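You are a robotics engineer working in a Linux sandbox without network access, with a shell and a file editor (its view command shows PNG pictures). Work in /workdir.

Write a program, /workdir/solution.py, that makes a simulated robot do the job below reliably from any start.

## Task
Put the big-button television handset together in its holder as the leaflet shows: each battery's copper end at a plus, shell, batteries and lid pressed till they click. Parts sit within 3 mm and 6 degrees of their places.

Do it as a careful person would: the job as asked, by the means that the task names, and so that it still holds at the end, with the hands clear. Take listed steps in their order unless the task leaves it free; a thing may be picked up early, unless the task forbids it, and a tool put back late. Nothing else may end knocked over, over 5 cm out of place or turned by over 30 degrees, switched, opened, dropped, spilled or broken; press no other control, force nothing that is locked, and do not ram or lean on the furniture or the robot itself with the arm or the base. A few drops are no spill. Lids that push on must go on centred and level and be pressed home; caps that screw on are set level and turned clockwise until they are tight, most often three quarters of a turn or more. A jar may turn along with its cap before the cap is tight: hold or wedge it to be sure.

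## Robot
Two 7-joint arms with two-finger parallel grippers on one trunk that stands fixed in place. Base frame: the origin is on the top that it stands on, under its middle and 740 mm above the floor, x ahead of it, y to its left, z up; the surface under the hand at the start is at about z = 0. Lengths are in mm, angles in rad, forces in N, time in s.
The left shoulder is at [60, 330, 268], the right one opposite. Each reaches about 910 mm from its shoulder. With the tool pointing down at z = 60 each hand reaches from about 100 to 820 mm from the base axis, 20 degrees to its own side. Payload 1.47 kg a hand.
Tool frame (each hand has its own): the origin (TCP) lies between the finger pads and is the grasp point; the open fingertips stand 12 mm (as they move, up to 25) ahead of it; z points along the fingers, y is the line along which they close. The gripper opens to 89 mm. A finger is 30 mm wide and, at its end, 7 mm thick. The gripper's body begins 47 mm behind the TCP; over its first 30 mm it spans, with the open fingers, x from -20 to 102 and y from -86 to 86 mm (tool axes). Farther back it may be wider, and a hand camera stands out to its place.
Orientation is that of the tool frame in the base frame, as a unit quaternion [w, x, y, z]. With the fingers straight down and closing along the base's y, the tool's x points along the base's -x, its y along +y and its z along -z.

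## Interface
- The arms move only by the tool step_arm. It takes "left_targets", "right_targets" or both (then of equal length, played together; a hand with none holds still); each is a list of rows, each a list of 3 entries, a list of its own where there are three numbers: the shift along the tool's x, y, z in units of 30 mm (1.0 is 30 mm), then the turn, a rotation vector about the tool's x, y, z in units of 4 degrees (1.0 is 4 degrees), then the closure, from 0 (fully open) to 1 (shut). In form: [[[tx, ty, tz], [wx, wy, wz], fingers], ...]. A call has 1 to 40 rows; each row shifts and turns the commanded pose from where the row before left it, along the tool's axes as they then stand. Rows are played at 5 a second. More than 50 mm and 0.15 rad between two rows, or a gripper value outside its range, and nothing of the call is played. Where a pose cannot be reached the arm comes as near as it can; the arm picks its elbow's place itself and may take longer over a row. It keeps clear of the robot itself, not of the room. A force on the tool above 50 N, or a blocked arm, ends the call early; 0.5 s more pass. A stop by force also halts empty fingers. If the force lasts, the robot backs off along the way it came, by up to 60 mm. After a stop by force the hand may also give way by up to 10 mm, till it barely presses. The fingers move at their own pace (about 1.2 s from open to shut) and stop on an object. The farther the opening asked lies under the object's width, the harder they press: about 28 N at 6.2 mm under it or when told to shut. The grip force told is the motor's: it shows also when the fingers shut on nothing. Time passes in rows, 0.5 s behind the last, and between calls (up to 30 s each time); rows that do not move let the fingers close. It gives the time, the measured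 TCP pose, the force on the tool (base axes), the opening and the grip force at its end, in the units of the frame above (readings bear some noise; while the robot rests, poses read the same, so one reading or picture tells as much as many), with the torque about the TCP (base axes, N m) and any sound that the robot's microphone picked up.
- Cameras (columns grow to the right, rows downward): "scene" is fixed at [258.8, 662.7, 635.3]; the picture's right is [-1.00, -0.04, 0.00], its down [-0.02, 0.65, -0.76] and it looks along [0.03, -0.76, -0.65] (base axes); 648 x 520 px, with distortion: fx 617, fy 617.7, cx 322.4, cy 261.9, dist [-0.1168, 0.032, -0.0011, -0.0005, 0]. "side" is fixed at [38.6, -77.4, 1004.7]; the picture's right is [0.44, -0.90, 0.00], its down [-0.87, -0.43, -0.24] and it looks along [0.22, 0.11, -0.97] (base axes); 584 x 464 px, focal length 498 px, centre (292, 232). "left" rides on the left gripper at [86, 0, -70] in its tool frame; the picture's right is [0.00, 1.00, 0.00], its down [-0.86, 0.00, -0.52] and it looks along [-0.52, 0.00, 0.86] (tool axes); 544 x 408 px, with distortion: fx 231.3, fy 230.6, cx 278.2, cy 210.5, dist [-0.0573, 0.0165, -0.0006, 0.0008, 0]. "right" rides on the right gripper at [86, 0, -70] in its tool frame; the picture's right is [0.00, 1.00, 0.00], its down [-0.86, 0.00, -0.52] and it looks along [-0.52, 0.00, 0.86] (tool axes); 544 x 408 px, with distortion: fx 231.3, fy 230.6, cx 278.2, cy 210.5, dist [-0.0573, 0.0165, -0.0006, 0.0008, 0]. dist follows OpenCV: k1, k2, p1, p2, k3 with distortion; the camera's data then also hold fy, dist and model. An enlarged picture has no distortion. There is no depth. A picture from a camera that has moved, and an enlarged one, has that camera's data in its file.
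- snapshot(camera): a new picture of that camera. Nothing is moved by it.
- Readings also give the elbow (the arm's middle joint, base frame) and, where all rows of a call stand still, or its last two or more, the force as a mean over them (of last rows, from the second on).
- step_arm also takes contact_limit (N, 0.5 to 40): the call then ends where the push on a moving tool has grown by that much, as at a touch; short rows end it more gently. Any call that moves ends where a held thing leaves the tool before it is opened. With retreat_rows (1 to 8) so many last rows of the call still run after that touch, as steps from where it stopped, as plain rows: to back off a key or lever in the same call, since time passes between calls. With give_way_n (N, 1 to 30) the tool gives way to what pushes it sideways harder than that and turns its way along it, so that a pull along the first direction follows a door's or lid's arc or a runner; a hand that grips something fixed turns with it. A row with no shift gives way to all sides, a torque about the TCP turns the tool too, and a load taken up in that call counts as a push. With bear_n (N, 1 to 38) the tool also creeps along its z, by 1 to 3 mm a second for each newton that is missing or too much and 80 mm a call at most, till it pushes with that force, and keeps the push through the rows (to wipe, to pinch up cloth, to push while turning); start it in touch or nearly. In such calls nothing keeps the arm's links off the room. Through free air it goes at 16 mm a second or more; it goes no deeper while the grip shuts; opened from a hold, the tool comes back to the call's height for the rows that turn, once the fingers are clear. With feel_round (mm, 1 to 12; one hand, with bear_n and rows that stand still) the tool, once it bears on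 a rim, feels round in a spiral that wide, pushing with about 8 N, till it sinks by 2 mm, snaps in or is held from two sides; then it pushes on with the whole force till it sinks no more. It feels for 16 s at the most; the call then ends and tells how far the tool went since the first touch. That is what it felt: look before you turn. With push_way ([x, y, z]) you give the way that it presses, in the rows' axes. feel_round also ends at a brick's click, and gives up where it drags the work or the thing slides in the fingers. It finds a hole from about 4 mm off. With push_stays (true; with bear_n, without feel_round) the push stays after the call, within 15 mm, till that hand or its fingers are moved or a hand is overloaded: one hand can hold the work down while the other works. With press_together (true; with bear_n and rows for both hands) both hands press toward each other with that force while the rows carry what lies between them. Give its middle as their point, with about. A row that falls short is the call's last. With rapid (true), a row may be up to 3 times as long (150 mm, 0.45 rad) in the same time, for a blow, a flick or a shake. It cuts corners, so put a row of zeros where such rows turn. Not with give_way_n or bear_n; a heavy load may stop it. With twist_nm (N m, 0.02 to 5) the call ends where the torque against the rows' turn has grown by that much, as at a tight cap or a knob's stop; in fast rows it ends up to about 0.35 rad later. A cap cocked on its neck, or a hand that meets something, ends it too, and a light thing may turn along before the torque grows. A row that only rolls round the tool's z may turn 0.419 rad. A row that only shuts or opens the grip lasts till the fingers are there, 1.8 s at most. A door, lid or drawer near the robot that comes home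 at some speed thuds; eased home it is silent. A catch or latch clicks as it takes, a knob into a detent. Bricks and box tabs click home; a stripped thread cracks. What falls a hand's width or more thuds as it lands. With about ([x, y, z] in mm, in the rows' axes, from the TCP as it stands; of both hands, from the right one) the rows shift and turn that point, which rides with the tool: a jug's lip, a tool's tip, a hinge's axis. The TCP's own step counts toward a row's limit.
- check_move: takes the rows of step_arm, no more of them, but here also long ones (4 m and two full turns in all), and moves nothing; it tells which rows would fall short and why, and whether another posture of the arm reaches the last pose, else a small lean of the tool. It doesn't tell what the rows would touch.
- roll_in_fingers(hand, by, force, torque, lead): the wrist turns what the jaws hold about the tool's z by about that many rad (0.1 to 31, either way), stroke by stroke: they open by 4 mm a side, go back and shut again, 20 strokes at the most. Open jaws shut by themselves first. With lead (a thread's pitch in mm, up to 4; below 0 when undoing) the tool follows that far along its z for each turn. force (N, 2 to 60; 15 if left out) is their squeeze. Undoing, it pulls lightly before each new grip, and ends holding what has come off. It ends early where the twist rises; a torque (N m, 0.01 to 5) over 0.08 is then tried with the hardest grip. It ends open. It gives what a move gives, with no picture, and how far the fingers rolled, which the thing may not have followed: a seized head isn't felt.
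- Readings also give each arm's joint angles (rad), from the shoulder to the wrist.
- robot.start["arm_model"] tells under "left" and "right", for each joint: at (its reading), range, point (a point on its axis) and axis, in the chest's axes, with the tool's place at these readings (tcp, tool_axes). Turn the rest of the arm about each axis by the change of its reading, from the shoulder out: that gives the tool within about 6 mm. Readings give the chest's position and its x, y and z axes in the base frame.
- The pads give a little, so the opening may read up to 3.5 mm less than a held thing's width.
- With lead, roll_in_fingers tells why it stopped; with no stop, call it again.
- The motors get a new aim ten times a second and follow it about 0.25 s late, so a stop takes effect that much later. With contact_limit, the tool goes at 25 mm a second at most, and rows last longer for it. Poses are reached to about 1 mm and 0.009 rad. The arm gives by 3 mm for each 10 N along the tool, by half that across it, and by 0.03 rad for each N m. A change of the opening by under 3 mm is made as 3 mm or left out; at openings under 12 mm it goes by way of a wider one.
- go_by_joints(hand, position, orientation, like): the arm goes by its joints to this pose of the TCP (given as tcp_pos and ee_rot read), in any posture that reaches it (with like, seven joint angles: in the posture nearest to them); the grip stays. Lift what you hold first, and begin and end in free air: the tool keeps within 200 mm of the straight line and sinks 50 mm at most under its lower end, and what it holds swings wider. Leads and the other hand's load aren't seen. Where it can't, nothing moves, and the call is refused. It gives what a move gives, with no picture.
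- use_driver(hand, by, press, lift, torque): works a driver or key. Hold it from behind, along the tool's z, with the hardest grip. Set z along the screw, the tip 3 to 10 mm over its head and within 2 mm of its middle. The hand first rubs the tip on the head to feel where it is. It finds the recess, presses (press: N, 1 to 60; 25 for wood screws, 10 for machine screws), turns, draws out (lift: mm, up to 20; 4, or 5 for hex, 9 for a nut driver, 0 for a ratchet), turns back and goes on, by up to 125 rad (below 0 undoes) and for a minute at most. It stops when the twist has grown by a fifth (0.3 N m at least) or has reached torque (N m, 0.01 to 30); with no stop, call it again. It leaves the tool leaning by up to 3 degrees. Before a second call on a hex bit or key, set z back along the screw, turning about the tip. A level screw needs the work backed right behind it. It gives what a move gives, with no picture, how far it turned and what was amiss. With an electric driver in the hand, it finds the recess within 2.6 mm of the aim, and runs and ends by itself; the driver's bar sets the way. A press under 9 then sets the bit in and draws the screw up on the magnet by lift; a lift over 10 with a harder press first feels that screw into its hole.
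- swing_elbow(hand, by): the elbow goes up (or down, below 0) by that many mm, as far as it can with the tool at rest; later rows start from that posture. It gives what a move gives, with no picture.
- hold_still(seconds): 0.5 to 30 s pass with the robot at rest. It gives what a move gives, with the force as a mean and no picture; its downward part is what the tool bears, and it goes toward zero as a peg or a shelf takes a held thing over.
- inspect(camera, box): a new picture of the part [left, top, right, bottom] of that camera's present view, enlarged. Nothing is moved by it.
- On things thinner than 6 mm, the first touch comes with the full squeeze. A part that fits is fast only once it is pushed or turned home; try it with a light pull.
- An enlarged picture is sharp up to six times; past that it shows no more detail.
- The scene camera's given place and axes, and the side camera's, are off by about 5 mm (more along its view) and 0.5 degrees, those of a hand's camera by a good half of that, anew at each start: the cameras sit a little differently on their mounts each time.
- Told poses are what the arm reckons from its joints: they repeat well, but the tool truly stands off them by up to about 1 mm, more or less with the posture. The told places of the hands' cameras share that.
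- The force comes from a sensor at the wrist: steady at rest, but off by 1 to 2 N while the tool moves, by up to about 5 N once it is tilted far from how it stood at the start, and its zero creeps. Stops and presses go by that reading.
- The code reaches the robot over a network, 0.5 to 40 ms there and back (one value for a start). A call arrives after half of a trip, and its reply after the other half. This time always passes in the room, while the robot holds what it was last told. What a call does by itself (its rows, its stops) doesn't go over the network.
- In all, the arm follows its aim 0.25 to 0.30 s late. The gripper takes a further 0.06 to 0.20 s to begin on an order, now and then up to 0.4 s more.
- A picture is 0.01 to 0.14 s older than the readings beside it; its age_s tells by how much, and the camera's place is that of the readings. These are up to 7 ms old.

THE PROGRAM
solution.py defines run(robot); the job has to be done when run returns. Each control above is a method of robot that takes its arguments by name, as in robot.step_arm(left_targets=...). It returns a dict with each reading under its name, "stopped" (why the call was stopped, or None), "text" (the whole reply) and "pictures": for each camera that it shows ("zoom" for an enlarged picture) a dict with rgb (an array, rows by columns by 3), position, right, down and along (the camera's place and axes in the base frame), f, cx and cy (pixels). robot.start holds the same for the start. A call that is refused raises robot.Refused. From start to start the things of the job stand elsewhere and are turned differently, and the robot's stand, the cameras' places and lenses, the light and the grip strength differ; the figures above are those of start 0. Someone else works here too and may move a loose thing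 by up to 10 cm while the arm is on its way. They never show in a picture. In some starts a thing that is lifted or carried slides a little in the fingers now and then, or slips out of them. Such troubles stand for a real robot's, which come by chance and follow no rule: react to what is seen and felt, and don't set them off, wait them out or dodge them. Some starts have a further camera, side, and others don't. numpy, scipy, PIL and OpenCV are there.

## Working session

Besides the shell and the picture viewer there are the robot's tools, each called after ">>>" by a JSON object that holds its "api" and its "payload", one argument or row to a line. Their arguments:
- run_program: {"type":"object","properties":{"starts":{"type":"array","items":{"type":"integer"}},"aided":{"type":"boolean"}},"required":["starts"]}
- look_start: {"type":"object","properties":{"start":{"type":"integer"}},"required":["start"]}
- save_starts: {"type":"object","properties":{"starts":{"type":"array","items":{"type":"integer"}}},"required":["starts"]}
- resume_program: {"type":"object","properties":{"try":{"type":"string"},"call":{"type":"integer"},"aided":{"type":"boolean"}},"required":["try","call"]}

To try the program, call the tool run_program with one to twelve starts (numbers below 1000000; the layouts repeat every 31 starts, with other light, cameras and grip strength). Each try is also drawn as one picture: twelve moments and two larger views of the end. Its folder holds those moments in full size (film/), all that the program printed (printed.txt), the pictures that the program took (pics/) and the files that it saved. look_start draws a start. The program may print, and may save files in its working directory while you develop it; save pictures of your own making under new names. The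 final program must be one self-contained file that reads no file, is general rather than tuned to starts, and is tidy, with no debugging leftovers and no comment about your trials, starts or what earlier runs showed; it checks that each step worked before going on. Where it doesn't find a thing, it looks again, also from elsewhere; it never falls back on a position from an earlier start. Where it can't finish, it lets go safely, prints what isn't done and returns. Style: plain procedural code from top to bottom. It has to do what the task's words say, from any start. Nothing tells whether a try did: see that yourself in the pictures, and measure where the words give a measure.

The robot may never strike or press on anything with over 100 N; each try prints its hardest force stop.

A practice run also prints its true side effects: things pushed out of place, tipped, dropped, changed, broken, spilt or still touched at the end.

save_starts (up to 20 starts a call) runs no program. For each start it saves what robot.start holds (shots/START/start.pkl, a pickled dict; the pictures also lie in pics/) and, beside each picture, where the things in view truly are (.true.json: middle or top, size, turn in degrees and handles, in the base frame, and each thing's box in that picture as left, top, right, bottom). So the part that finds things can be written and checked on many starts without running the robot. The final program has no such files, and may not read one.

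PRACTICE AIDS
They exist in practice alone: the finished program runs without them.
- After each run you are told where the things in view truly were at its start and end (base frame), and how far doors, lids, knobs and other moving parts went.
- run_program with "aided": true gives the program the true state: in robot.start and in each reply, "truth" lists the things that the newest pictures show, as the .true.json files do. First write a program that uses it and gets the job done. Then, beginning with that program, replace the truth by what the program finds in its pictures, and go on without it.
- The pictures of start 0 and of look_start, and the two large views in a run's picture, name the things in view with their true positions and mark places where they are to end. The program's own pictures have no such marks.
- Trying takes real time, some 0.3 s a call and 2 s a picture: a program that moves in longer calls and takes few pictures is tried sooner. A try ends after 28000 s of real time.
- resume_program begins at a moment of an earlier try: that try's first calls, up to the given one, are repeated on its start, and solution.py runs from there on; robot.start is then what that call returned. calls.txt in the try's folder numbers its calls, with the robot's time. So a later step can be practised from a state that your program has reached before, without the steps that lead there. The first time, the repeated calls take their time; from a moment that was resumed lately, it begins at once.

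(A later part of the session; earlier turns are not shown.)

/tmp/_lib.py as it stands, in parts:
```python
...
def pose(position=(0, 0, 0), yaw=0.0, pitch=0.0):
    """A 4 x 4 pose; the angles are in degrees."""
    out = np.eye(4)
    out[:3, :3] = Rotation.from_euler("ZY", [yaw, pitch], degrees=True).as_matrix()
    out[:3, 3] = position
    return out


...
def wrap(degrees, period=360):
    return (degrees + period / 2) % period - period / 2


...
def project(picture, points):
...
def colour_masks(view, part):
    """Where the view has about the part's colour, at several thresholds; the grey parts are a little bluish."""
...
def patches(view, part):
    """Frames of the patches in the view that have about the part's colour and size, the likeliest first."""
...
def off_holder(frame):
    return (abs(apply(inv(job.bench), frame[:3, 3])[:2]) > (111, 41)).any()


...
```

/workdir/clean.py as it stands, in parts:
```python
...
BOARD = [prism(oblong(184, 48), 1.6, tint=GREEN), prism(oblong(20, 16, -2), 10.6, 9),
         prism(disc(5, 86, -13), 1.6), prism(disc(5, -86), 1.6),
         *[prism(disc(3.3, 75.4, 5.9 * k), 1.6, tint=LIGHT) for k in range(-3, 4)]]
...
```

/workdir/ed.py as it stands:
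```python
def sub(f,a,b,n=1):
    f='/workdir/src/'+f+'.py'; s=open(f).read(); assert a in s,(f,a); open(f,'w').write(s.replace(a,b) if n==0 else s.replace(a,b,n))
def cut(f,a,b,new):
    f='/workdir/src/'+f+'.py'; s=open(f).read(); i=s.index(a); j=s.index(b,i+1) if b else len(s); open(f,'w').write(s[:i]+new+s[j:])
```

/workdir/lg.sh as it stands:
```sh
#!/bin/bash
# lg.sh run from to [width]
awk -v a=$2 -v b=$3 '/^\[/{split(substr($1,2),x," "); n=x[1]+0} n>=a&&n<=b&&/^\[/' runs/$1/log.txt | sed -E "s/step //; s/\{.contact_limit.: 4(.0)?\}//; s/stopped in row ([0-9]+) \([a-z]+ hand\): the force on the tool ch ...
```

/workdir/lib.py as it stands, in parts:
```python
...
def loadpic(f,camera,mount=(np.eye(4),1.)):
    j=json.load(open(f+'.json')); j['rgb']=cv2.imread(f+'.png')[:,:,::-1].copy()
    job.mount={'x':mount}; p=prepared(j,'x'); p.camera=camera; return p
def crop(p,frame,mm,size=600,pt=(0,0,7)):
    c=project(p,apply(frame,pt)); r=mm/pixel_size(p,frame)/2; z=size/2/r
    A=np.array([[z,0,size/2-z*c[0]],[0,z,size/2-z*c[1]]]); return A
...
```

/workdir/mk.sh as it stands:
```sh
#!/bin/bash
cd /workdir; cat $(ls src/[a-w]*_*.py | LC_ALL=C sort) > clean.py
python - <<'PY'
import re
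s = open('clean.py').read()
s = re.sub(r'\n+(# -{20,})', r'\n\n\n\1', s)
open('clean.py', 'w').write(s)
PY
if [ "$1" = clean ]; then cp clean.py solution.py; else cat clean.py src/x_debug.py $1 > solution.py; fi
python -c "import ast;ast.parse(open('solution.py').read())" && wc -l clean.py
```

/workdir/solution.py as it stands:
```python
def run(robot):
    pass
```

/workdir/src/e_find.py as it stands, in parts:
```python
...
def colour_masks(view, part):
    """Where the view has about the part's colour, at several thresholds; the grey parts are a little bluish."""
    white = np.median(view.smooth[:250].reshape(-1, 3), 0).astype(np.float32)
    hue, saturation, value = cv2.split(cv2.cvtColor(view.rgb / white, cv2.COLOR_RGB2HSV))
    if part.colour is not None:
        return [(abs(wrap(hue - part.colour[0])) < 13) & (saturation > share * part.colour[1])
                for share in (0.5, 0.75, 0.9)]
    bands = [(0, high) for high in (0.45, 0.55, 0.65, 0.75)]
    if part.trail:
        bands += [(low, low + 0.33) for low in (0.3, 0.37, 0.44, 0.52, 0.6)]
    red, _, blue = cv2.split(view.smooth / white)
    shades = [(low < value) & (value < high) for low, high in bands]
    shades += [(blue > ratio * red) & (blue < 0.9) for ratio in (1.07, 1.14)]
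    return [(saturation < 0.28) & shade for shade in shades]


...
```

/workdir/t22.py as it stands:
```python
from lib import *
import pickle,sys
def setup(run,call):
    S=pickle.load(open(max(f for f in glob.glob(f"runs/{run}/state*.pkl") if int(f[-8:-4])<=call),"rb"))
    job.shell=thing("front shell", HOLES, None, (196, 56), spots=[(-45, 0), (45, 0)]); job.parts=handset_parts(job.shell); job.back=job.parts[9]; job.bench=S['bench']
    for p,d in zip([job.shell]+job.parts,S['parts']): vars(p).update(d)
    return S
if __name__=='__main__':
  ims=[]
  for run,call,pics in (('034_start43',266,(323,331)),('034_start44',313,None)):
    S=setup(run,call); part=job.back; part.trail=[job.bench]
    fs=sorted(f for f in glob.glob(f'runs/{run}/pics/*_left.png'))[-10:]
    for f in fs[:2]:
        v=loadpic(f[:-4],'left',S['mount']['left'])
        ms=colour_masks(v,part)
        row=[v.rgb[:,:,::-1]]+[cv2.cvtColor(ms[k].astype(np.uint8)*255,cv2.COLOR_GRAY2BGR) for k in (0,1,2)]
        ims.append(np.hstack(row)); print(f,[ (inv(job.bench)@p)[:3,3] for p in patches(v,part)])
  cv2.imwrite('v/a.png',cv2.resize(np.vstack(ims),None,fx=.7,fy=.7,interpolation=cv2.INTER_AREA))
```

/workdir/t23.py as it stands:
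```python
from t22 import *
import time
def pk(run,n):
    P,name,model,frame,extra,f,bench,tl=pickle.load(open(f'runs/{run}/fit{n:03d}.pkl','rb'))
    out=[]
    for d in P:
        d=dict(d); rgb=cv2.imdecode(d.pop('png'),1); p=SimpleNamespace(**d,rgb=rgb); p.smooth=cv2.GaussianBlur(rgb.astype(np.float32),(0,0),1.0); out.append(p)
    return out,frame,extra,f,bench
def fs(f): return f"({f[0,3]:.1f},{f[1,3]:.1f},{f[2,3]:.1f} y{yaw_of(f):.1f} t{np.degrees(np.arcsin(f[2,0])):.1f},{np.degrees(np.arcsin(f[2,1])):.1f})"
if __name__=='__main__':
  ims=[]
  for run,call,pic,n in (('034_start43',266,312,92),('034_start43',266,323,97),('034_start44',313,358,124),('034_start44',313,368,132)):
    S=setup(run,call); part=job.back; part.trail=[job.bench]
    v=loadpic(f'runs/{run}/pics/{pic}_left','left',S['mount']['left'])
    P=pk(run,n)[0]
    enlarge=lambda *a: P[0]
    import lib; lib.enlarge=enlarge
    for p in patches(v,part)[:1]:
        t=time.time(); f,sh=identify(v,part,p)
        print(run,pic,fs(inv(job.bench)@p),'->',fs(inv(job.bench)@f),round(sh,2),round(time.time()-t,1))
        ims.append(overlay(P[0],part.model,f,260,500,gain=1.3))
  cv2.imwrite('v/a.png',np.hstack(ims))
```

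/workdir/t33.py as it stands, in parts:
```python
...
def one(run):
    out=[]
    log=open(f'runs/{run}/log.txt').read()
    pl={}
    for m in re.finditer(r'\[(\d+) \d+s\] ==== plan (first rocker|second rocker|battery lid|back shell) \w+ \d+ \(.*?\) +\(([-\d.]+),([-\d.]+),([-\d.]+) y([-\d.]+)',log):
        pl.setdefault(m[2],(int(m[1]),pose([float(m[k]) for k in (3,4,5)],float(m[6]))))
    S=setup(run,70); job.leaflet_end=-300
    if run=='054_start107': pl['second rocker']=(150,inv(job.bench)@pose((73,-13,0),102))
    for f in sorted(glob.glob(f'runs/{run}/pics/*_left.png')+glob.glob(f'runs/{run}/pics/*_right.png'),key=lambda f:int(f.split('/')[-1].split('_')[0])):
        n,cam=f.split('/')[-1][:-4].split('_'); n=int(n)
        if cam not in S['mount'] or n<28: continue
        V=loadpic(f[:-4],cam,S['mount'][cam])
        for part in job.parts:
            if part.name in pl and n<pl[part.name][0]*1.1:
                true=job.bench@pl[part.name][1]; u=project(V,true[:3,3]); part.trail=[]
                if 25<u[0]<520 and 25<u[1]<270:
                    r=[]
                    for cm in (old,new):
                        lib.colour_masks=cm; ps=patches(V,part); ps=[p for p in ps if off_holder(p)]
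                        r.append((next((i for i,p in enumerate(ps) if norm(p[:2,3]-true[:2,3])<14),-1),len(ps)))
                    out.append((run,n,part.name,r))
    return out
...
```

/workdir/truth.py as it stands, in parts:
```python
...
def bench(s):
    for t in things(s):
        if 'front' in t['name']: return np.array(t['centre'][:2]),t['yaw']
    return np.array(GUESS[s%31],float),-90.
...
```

>>> {"api": "resume_program", "payload": {
  "try": "055_start107",
  "call": 277
}}

```text
start 107: the program ran to its end; ended at 344 s after 0 calls; force stops 0; side effects: none; picture: runs/056_start107/film.png
truly, at the start (base frame, mm): round button middle [339.0, 78.0, 8.0], turned -100.0 degrees; rocker button middle [73.0, -13.0, 8.0], turned 102.0 degrees; rocker button middle [378.0, 99.0, 8.0], turned 108.0 degrees; big round button middle [282.0, 107.0, 8.0], turned -55.0 degrees; square button middle [519.0, 143.0, 8.0], turned 141.0 degrees; square button middle [228.0, -56.0, 8.0], turned 175.0 degrees; square button middle [172.0, 63.0, 8.0], turned -81.0 degrees; square button middle [402.0, 40.0, 8.0], turned -172.0 degrees; circuit board middle [419.0, -149.0, 17.0], turned -90.0 degrees; handset back shell middle [69.0, -108.0, 10.0], turned 4.0 degrees; copper-ended battery middle [201.0, -258.0, 13.0], turned 61.0 degrees; copper-ended battery middle [176.0, -343.0, 5.0], turned -27.0 degrees; battery lid middle [332.0, -259.0, 18.0], turned -83.0 degrees; handset leaflet middle [570.0, -110.0, 133.0], turned -94.0 degrees; router middle [524.0, -388.0, 80.0], turned -90.0 degrees; battery rest middle [282.0, -265.0, 9.0], turned -83.0 degrees
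truly, at the end (base frame, mm): round button middle [316.0, -163.0, 19.0], turned -103.0 degrees; rocker button middle [318.0, -130.0, 19.0], turned 90.0 degrees; rocker button middle [293.0, -130.0, 19.0], turned 90.0 degrees; big round button middle [305.0, -92.0, 19.0], turned -93.0 degrees; square button middle [318.0, -60.0, 19.0], turned 90.0 degrees; square button middle [293.0, -60.0, 19.0], turned 180.0 degrees; square button middle [318.0, -32.0, 19.0], turned -90.0 degrees; square button middle [293.0, -32.0, 19.0], turned 180.0 degrees; circuit board middle [306.0, -90.0, 32.0], turned -90.0 degrees; handset back shell middle [306.0, -90.0, 33.0], turned -90.0 degrees; copper-ended battery middle [201.0, -258.0, 13.0], turned 61.0 degrees; copper-ended battery middle [176.0, -343.0, 5.0], turned -27.0 degrees; battery lid middle [332.0, -259.0, 18.0], turned -83.0 degrees; handset front shell middle [306.0, -90.0, 24.0], turned -90.0 degrees; ribbed rest middle [419.0, -149.0, 6.0], turned -90.0 degrees; battery rest middle [282.0, -265.0, 9.0], turned -83.0 degrees
```

```bash
cd /workdir; for r in runs/054_* runs/055_* runs/045_* runs/040_*; do echo -n "${r:5} "; awk '/==== plan/{p=$5" "$6} /creep\/lower_in|bear\/lower_in/ && (p=="circuit board"||p=="back shell"){match($0,/\([^)]*\)/); printf "%s%s %s ", substr(p,1,2), ($0~/bear/?" FEEL":""), substr($0,RSTART,RLENGTH)}' $r/log.txt | sed -E 's/ t[-0-9.,]+\)/)/g'; echo; done; ./lg.sh 055_start107 253 272 130 | grep "fit#"; for s in 114 117 123 101; do echo -n "$s: "; awk 'NR>1&&$2-t>4.5&&$4=="step_arm"{printf "%s(%.0f) ",$1,$2-t}{t=$2}' runs/044_start$s/calls.txt; echo; done
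```

```text
054_start100 ci (-2.43,0.28,55.13 y89.80) ba (-0.53,0.78,52.63 y0.24) 
054_start102 ci (-1.89,-0.42,55.69 y-89.73) ba (-0.49,-0.61,53.09 y-179.68) 
054_start103 ci (-1.58,1.36,54.93 y89.91) ba (0.92,1.16,56.03 y179.83) ba FEEL (0.52,1.06,51.73 y179.91) 
054_start104 ci (-2.08,0.97,61.32 y90.06) ci FEEL (-2.48,0.27,56.22 y89.71) ba (0.82,0.47,52.62 y179.86) 
054_start107 
054_start108 ci (-1.53,0.26,55.12 y89.96) ba (0.67,0.55,53.12 y-179.79) 
054_start109 ci (-1.59,0.41,60.85 y89.90) ci FEEL (-3.79,0.01,54.95 y89.21) ba (0.51,0.10,53.05 y179.50) ba (-0.49,0.70,52.95 y-179.69) 
054_start111 ci (-1.99,0.64,55.30 y0.22) ba (0.21,0.74,53.00 y-0.11) 
054_start112 ci (-1.32,-0.14,55.61 y0.15) ba (1.48,-0.54,55.61 y0.15) ba FEEL (0.18,-0.14,52.91 y-0.01) 
054_start113 ci (-2.52,0.27,55.75 y-0.22) ba (-0.02,-0.02,53.05 y-0.22) 
055_start107 ci (-2.05,0.08,56.13 y0.04) ba (0.05,0.58,56.63 y0.13) ba FEEL (1.85,0.68,52.73 y0.45) 
045_start105 ci (-1.76,1.04,55.05 y90.13) ba (-0.13,0.40,54.35 y-0.39) ba FEEL (-0.91,1.04,52.15 y-0.28) 
045_start123 ci (-1.63,-1.73,55.46 y90.26) ba (-0.03,-1.12,55.66 y-179.89) ba FEEL (0.87,-1.32,53.06 y179.22) 
040_start63 ci (-1.76,-0.17,60.50 y90.45) ci FEEL (-3.56,-0.27,55.00 y90.67) ba (-1.36,-1.37,54.90 y0.64) ba FEEL (-1.96,-0.27,52.00 y0.39) 
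040_start67 ci (-2.81,-0.08,55.51 y89.82) ba (-0.41,0.12,53.71 y-0.34) 
040_start70 ci (-2.73,0.46,60.23 y-179.92) ci FEEL (-1.63,-1.44,55.23 y179.44) ba (-0.63,-0.55,55.43 y179.92) ba FEEL (1.57,-1.35,52.53 y179.27) 
040_start74 ci (-2.48,-0.75,55.68 y89.82) ba (1.55,-0.97,52.58 y179.98) 
040_start75 ci (-1.96,0.10,55.35 y0.00) ba (-0.06,0.20,53.25 y179.92) 
040_start79 ci (-1.50,-0.22,55.34 y-90.05) ba (1.11,-0.15,53.14 y-0.51) 
040_start83 ci (-2.16,0.15,54.72 y-89.97) ba (-0.86,0.75,55.62 y-179.93) ba FEEL (0.34,-0.45,51.32 y179.75) 
040_start86 ci (-2.36,-0.71,55.73 y-90.19) ba (-0.66,-0.51,52.53 y180.00) 
[256 305s] fit#95 measure_base shell 0.53 (0.33,0.45,0.01 y0.08 t0.0,0.0) d (-0.20,0.33,0.00 y-0.15 t0.0,-0.0)
[256 305s] fit#96 measure_base shell 0.53 (0.33,0.45,0.01 y0.08 t0.0,0.0) d (-0.20,-0.17,0.00 y-0.15 t0.0,-0.0)
[259 309s] fit#97 locate BACK 0.83 (18.11,-236.18,0.03 y93.97 t-0.0,0.0) d (-0.77,-0.27,-0.05 y-0.00 t-0.1,0.0)
[264 319s] fit#98 sits_well BACK 0.91 (0.69,0.68,41.11 y0.09 t-0.0,0.1) d (0.28,0.46,-0.02 y-0.03 t0.0,-0.0)
[271 332s] fit#99 shows_seated BACK 0.93 (2.08,1.01,23.54 y0.50 t0.1,-0.0) d (1.75,0.56,0.53 y0.42 t0.1,-0.0)
114: 5(9) 264(5) 324(7) 
117: 100(8) 114(17) 214(8) 217(6) 222(7) 226(8) 233(5) 245(5) 247(5) 272(5) 278(5) 342(8) 
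123: 136(5) 155(16) 173(9) 200(10) 238(6) 244(6) 373(7) 
101: 3(6) 18(5) 251(5) 266(5) 271(6) 302(7) 
```

```bash
cd /workdir; cat > t35.py <<'EOF'
from t23 import *
import re,lib
from concurrent.futures import ProcessPoolExecutor
def one(run):
    out=[]
    log=open(f'runs/{run}/log.txt').read()
    pl={}
    for m in re.finditer(r'\[(\d+) \d+s\] ==== plan ([a-z ]+?) (?:left|right) \d+ \(.*?\) +\(([-\d.]+),([-\d.]+),([-\d.]+) y([-\d.]+)',log):
        pl.setdefault(m[2],(int(m[1]),pose([float(m[k]) for k in (3,4,5)],float(m[6]))))
    S=setup(run,70); job.leaflet_end=-300
    for f in sorted(glob.glob(f'runs/{run}/pics/*_left.png')+glob.glob(f'runs/{run}/pics/*_right.png'),key=lambda f:int(f.split('/')[-1].split('_')[0])):
        n,cam=f.split('/')[-1][:-4].split('_'); n=int(n)
        if cam not in S['mount'] or n<28: continue
        V=loadpic(f[:-4],cam,S['mount'][cam])
        for part in job.parts:
            if part.name in pl and n<pl[part.name][0]*1.12:
                true=job.bench@pl[part.name][1]; u=project(V,true[:3,3]); part.trail=[]
                if 25<u[0]<520 and 25<u[1]<(370 if 190<u[0]<370 else 260):
                    ps=[p for p in patches(V,part) if off_holder(p)]
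                    r=next((i for i,p in enumerate(ps) if norm(p[:2,3]-true[:2,3])<20),-1)
                    im=None
                    if r<0:
                        A=crop(V,true,max(part.patch[0]*1.5,90),200); ms=colour_masks(V,part)
                        im=np.hstack([cv2.warpAffine(x,A,(200,200)) for x in ((np.clip(V.rgb[:,:,::-1]/255*1.3,0,1)**.7*255).astype(np.uint8),np.dstack([m.astype(np.uint8)*255 for m in ms[:3]]))])
                        cv2.putText(im,f'{run[-3:]} {n} {part.name}',(3,12),0,0.4,(0,0,255),1)
                    out.append((run,n,part.name,r,im))
    return out
runs=[r[5:] for r in sorted(glob.glob('runs/054_*')+glob.glob('runs/040_*')+glob.glob('runs/045_*')+glob.glob('runs/055_*'))]
with ProcessPoolExecutor(8) as ex: R=sum(ex.map(one,runs),[])
for name in sorted({x[2] for x in R}):
    rr=[x for x in R if x[2]==name]; print(name,sum(0<=x[3]<4 for x in rr),'/',len(rr),end='; ')
ims=[x[4] for x in R if x[4] is not None and sys.argv[1] in x[2]][:24]
while len(ims)%4: ims.append(ims[0]*0)
cv2.imwrite('v/a.png',np.vstack([np.hstack(ims[i:i+4]) for i in range(0,len(ims),4)]))
EOF
rm -f v/a.png; python t35.py board
```

```text
back shell 50 / 56; battery lid 60 / 61; big button 32 / 32; blue button 49 / 50; circuit board 38 / 42; first battery 61 / 64; first rocker 26 / 26; green button 54 / 54; orange button 26 / 26; round button 22 / 23; second battery 58 / 61; second rocker 17 / 20; yellow button 49 / 49; 
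```

View /workdir/v/a.png

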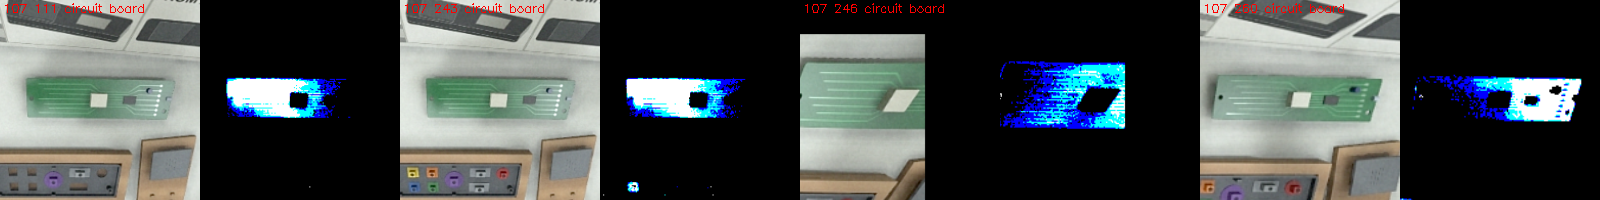

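```bash
cd /workdir; python - <<'EOF'
from ed import *
sub('e_find','for share in (0.5, 0.75, 0.9)]','for share in (0.3, 0.5, 0.75, 0.9)]')
EOF
rm -f v/a.png; python t35.py " "
```

```text
back shell 50 / 56; battery lid 60 / 61; big button 32 / 32; blue button 49 / 50; circuit board 39 / 42; first battery 62 / 64; first rocker 26 / 26; green button 54 / 54; orange button 26 / 26; round button 22 / 23; second battery 58 / 61; second rocker 17 / 20; yellow button 49 / 49; 
```

View /workdir/v/a.png

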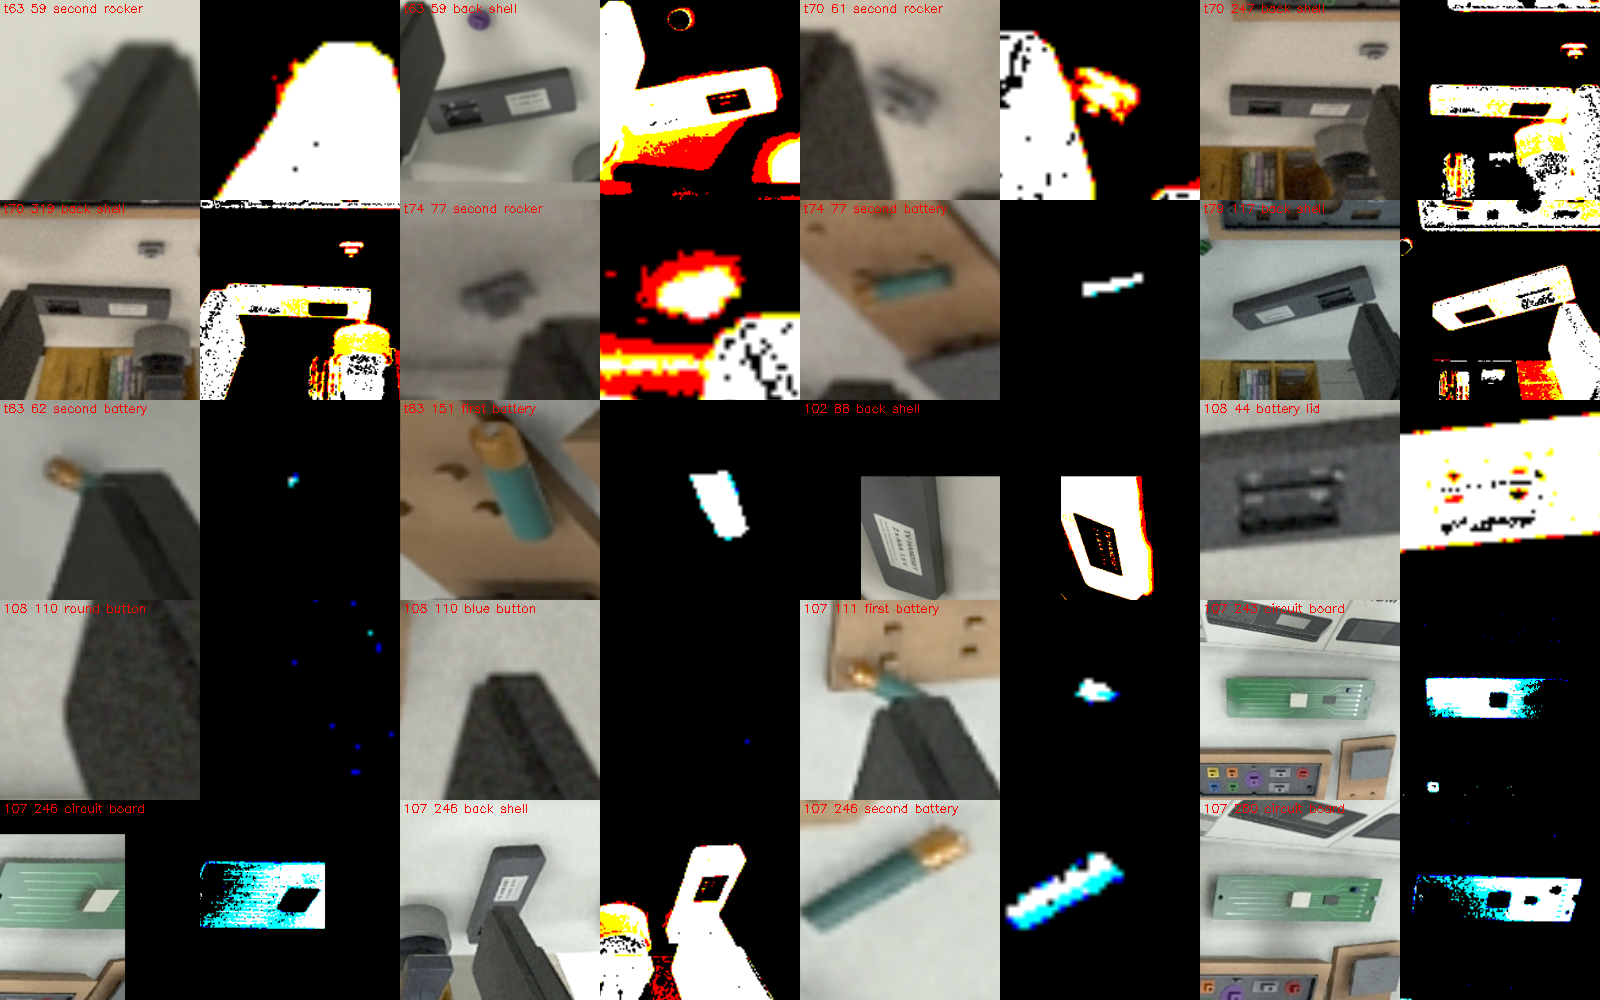

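```bash
cd /workdir; python - <<'EOF'
from ed import *
sub('e_find','''        return [(abs(wrap(hue - part.colour[0])) < 13) & (saturation > share * part.colour[1])
                for share in (0.3, 0.5, 0.75, 0.9)]
''','''        near = abs(wrap(hue - part.colour[0])) < (28 if part.model is BOARD else 13)
        return [near & (saturation > share * part.colour[1]) for share in (0.3, 0.5, 0.75, 0.9)]
''')
EOF
python t35.py " "; ./mk.sh; echo; ./lg.sh 055_start107 282 326 120 | grep "plan\|FAILED\|creep/grasp\|locate\|survey"; echo;  ./lg.sh 054_start102 245 336 120 | grep "plan\|FAILED\|creep/grasp\|locate\|survey"
```

```text
back shell 50 / 56; battery lid 60 / 61; big button 32 / 32; blue button 49 / 50; circuit board 41 / 42; first battery 62 / 64; first rocker 26 / 26; green button 54 / 54; orange button 26 / 26; round button 22 / 23; second battery 58 / 61; second rocker 17 / 20; yellow button 49 / 49; 1310 clean.py

[282 348s] ==== plan first battery right 180 (-22, 0, 0) (173.53,-109.41,5.39 y150.63 t-0.0,0.0)
[286 363s] fit#104 locate BATTERY 0.79 (169.42,-105.22,13.40 y150.77 t0.0,-0.0) d (5.63,-1.64,8.01 y0.14 t0.0,-0.0)
[287 363s] ==== plan first battery right 270 (35, 0, 0) (169.42,-105.22,13.40 y150.77 t0.0,-0.0)
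[291 377s] fit#107 locate BATTERY 0.77 (168.78,-105.00,13.38 y150.85 t-0.0,-0.0) d (0.67,0.12,-0.02 y0.08 t-0.0,0.0)
[292 381s] r creep/grasp 13 (177.69,-89.83,35.43 y60.55 t34.9,0.1) F [-0.5 -0.2 0.4] o 50.8 J1.2,-0.4,-1.3 TOUCH 11
[292 381s] !!!! FAILED grasp first battery
[303 393s] ==== plan first battery right 180 (-22, 11, 0) TRAIL (168.85,-104.94,11.81 y150.92 t0.4,-0.0)
[305 409s] r creep/grasp 18 (150.69,-94.91,36.73 y-28.88 t-21.6,-0.1) F [-1.1 -0.5 0.8] o 17.6 J0.5,-0.3,0.2 TOUCH 16
[305 409s] !!!! FAILED grasp first battery
[315 424s] ==== plan first battery right 270 (35, 11, 0) TRAIL (168.77,-104.51,12.01 y150.97 t2.4,0.0)
[317 436s] r creep/grasp 19 (171.18,-102.73,34.63 y60.88 t34.8,2.2) F [-0.6 -0.1 -0.5] o 50.8 J0.6,-0.2,-0.6 
[325 448s] ==== plan first battery right 0 (0, 0, 0) (0.02,-110.07,5.25 y150.97 t0.0,0.0)

[252 324s] ==== plan first battery right 90 (0, 0, 0) (187.59,-62.18,13.22 y0.86 t-0.0,0.0)
[256 328s] fit#106 locate BATTERY 0.78 (186.66,-60.86,13.21 y-0.25 t-0.0,0.0) d (-0.90,1.34,-0.01 y-1.11 t0.0,0.0)
[257 331s] r creep/grasp 14 (186.57,-60.39,35.99 y89.82 t0.1,-0.2) F [-0.4 -0.4 1.4] o 50.4 J0.5,-0.3,-0.1 TOUCH 14
[257 331s] !!!! FAILED grasp first battery
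[266 340s] ==== plan first battery right 0 (0, 0, 0) TRAIL (186.77,-60.50,11.95 y-0.35 t0.3,0.0)
[268 351s] r creep/grasp 18 (186.87,-60.39,38.09 y-0.33 t-0.3,-0.2) F [-0.4 0. 0.8] o 17.6 J0.2,-0.3,0.2 TOUCH 16
[268 351s] !!!! FAILED grasp first battery
[278 363s] ==== plan first battery right 270 (0, 0, 0) TRAIL (187.14,-62.26,12.17 y0.75 t0.8,0.0)
[280 374s] r creep/grasp 19 (186.58,-62.39,36.09 y-89.04 t-0.1,0.6) F [ 0.2 -0.1 0.1] o 50.8 J0.2,-0.3,0.2 TOUCH 17
[288 386s] ==== plan first battery right 0 (0, 0, 0) (60.35,-89.87,5.25 y0.75 t0.0,0.0)
[292 391s] fit#117 locate BATTERY 0.77 (59.70,-89.24,5.20 y0.18 t-0.0,-0.0) d (-0.64,0.64,-0.05 y-0.57 t-0.0,-0.0)
[293 394s] r creep/grasp 13 (59.45,-89.35,27.29 y0.32 t-0.1,0.1) F [ 0.1 0.1 -0.4] o 17.6 J0.4,-0.1,0.5 
[307 413s] ==== plan second battery right 180 (35, 11, 0) (205.67,-187.39,5.22 y-15.49 t-0.0,0.0)
[311 423s] fit#122 locate BATTERY 0.83 (205.36,-186.27,5.23 y-15.48 t-0.0,-0.0) d (-0.60,1.00,0.01 y0.00 t0.0,-0.0)
[312 428s] r creep/grasp 14 (200.22,-184.26,37.49 y164.65 t35.0,-0.0) F [ 0.1 0.2 -0.1] o 17.6 J-0.2,-0.6,1.4 
[313 429s] !!!! FAILED grasp second battery
[326 455s] ==== plan second battery right 0 (-22, -11, 0) TRAIL (204.88,-187.33,4.35 y-15.61 t4.4,0.0)
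[328 472s] r creep/grasp 19 (204.22,-186.75,31.39 y-15.70 t-26.2,0.0) F [-0.2 0.4 -0.4] o 17.6 J1.0,-0.3,-0.1 
[336 484s] ==== plan second battery right 0 (0, 0, 0) (59.66,-150.02,5.25 y-15.61 t0.0,0.0)
```

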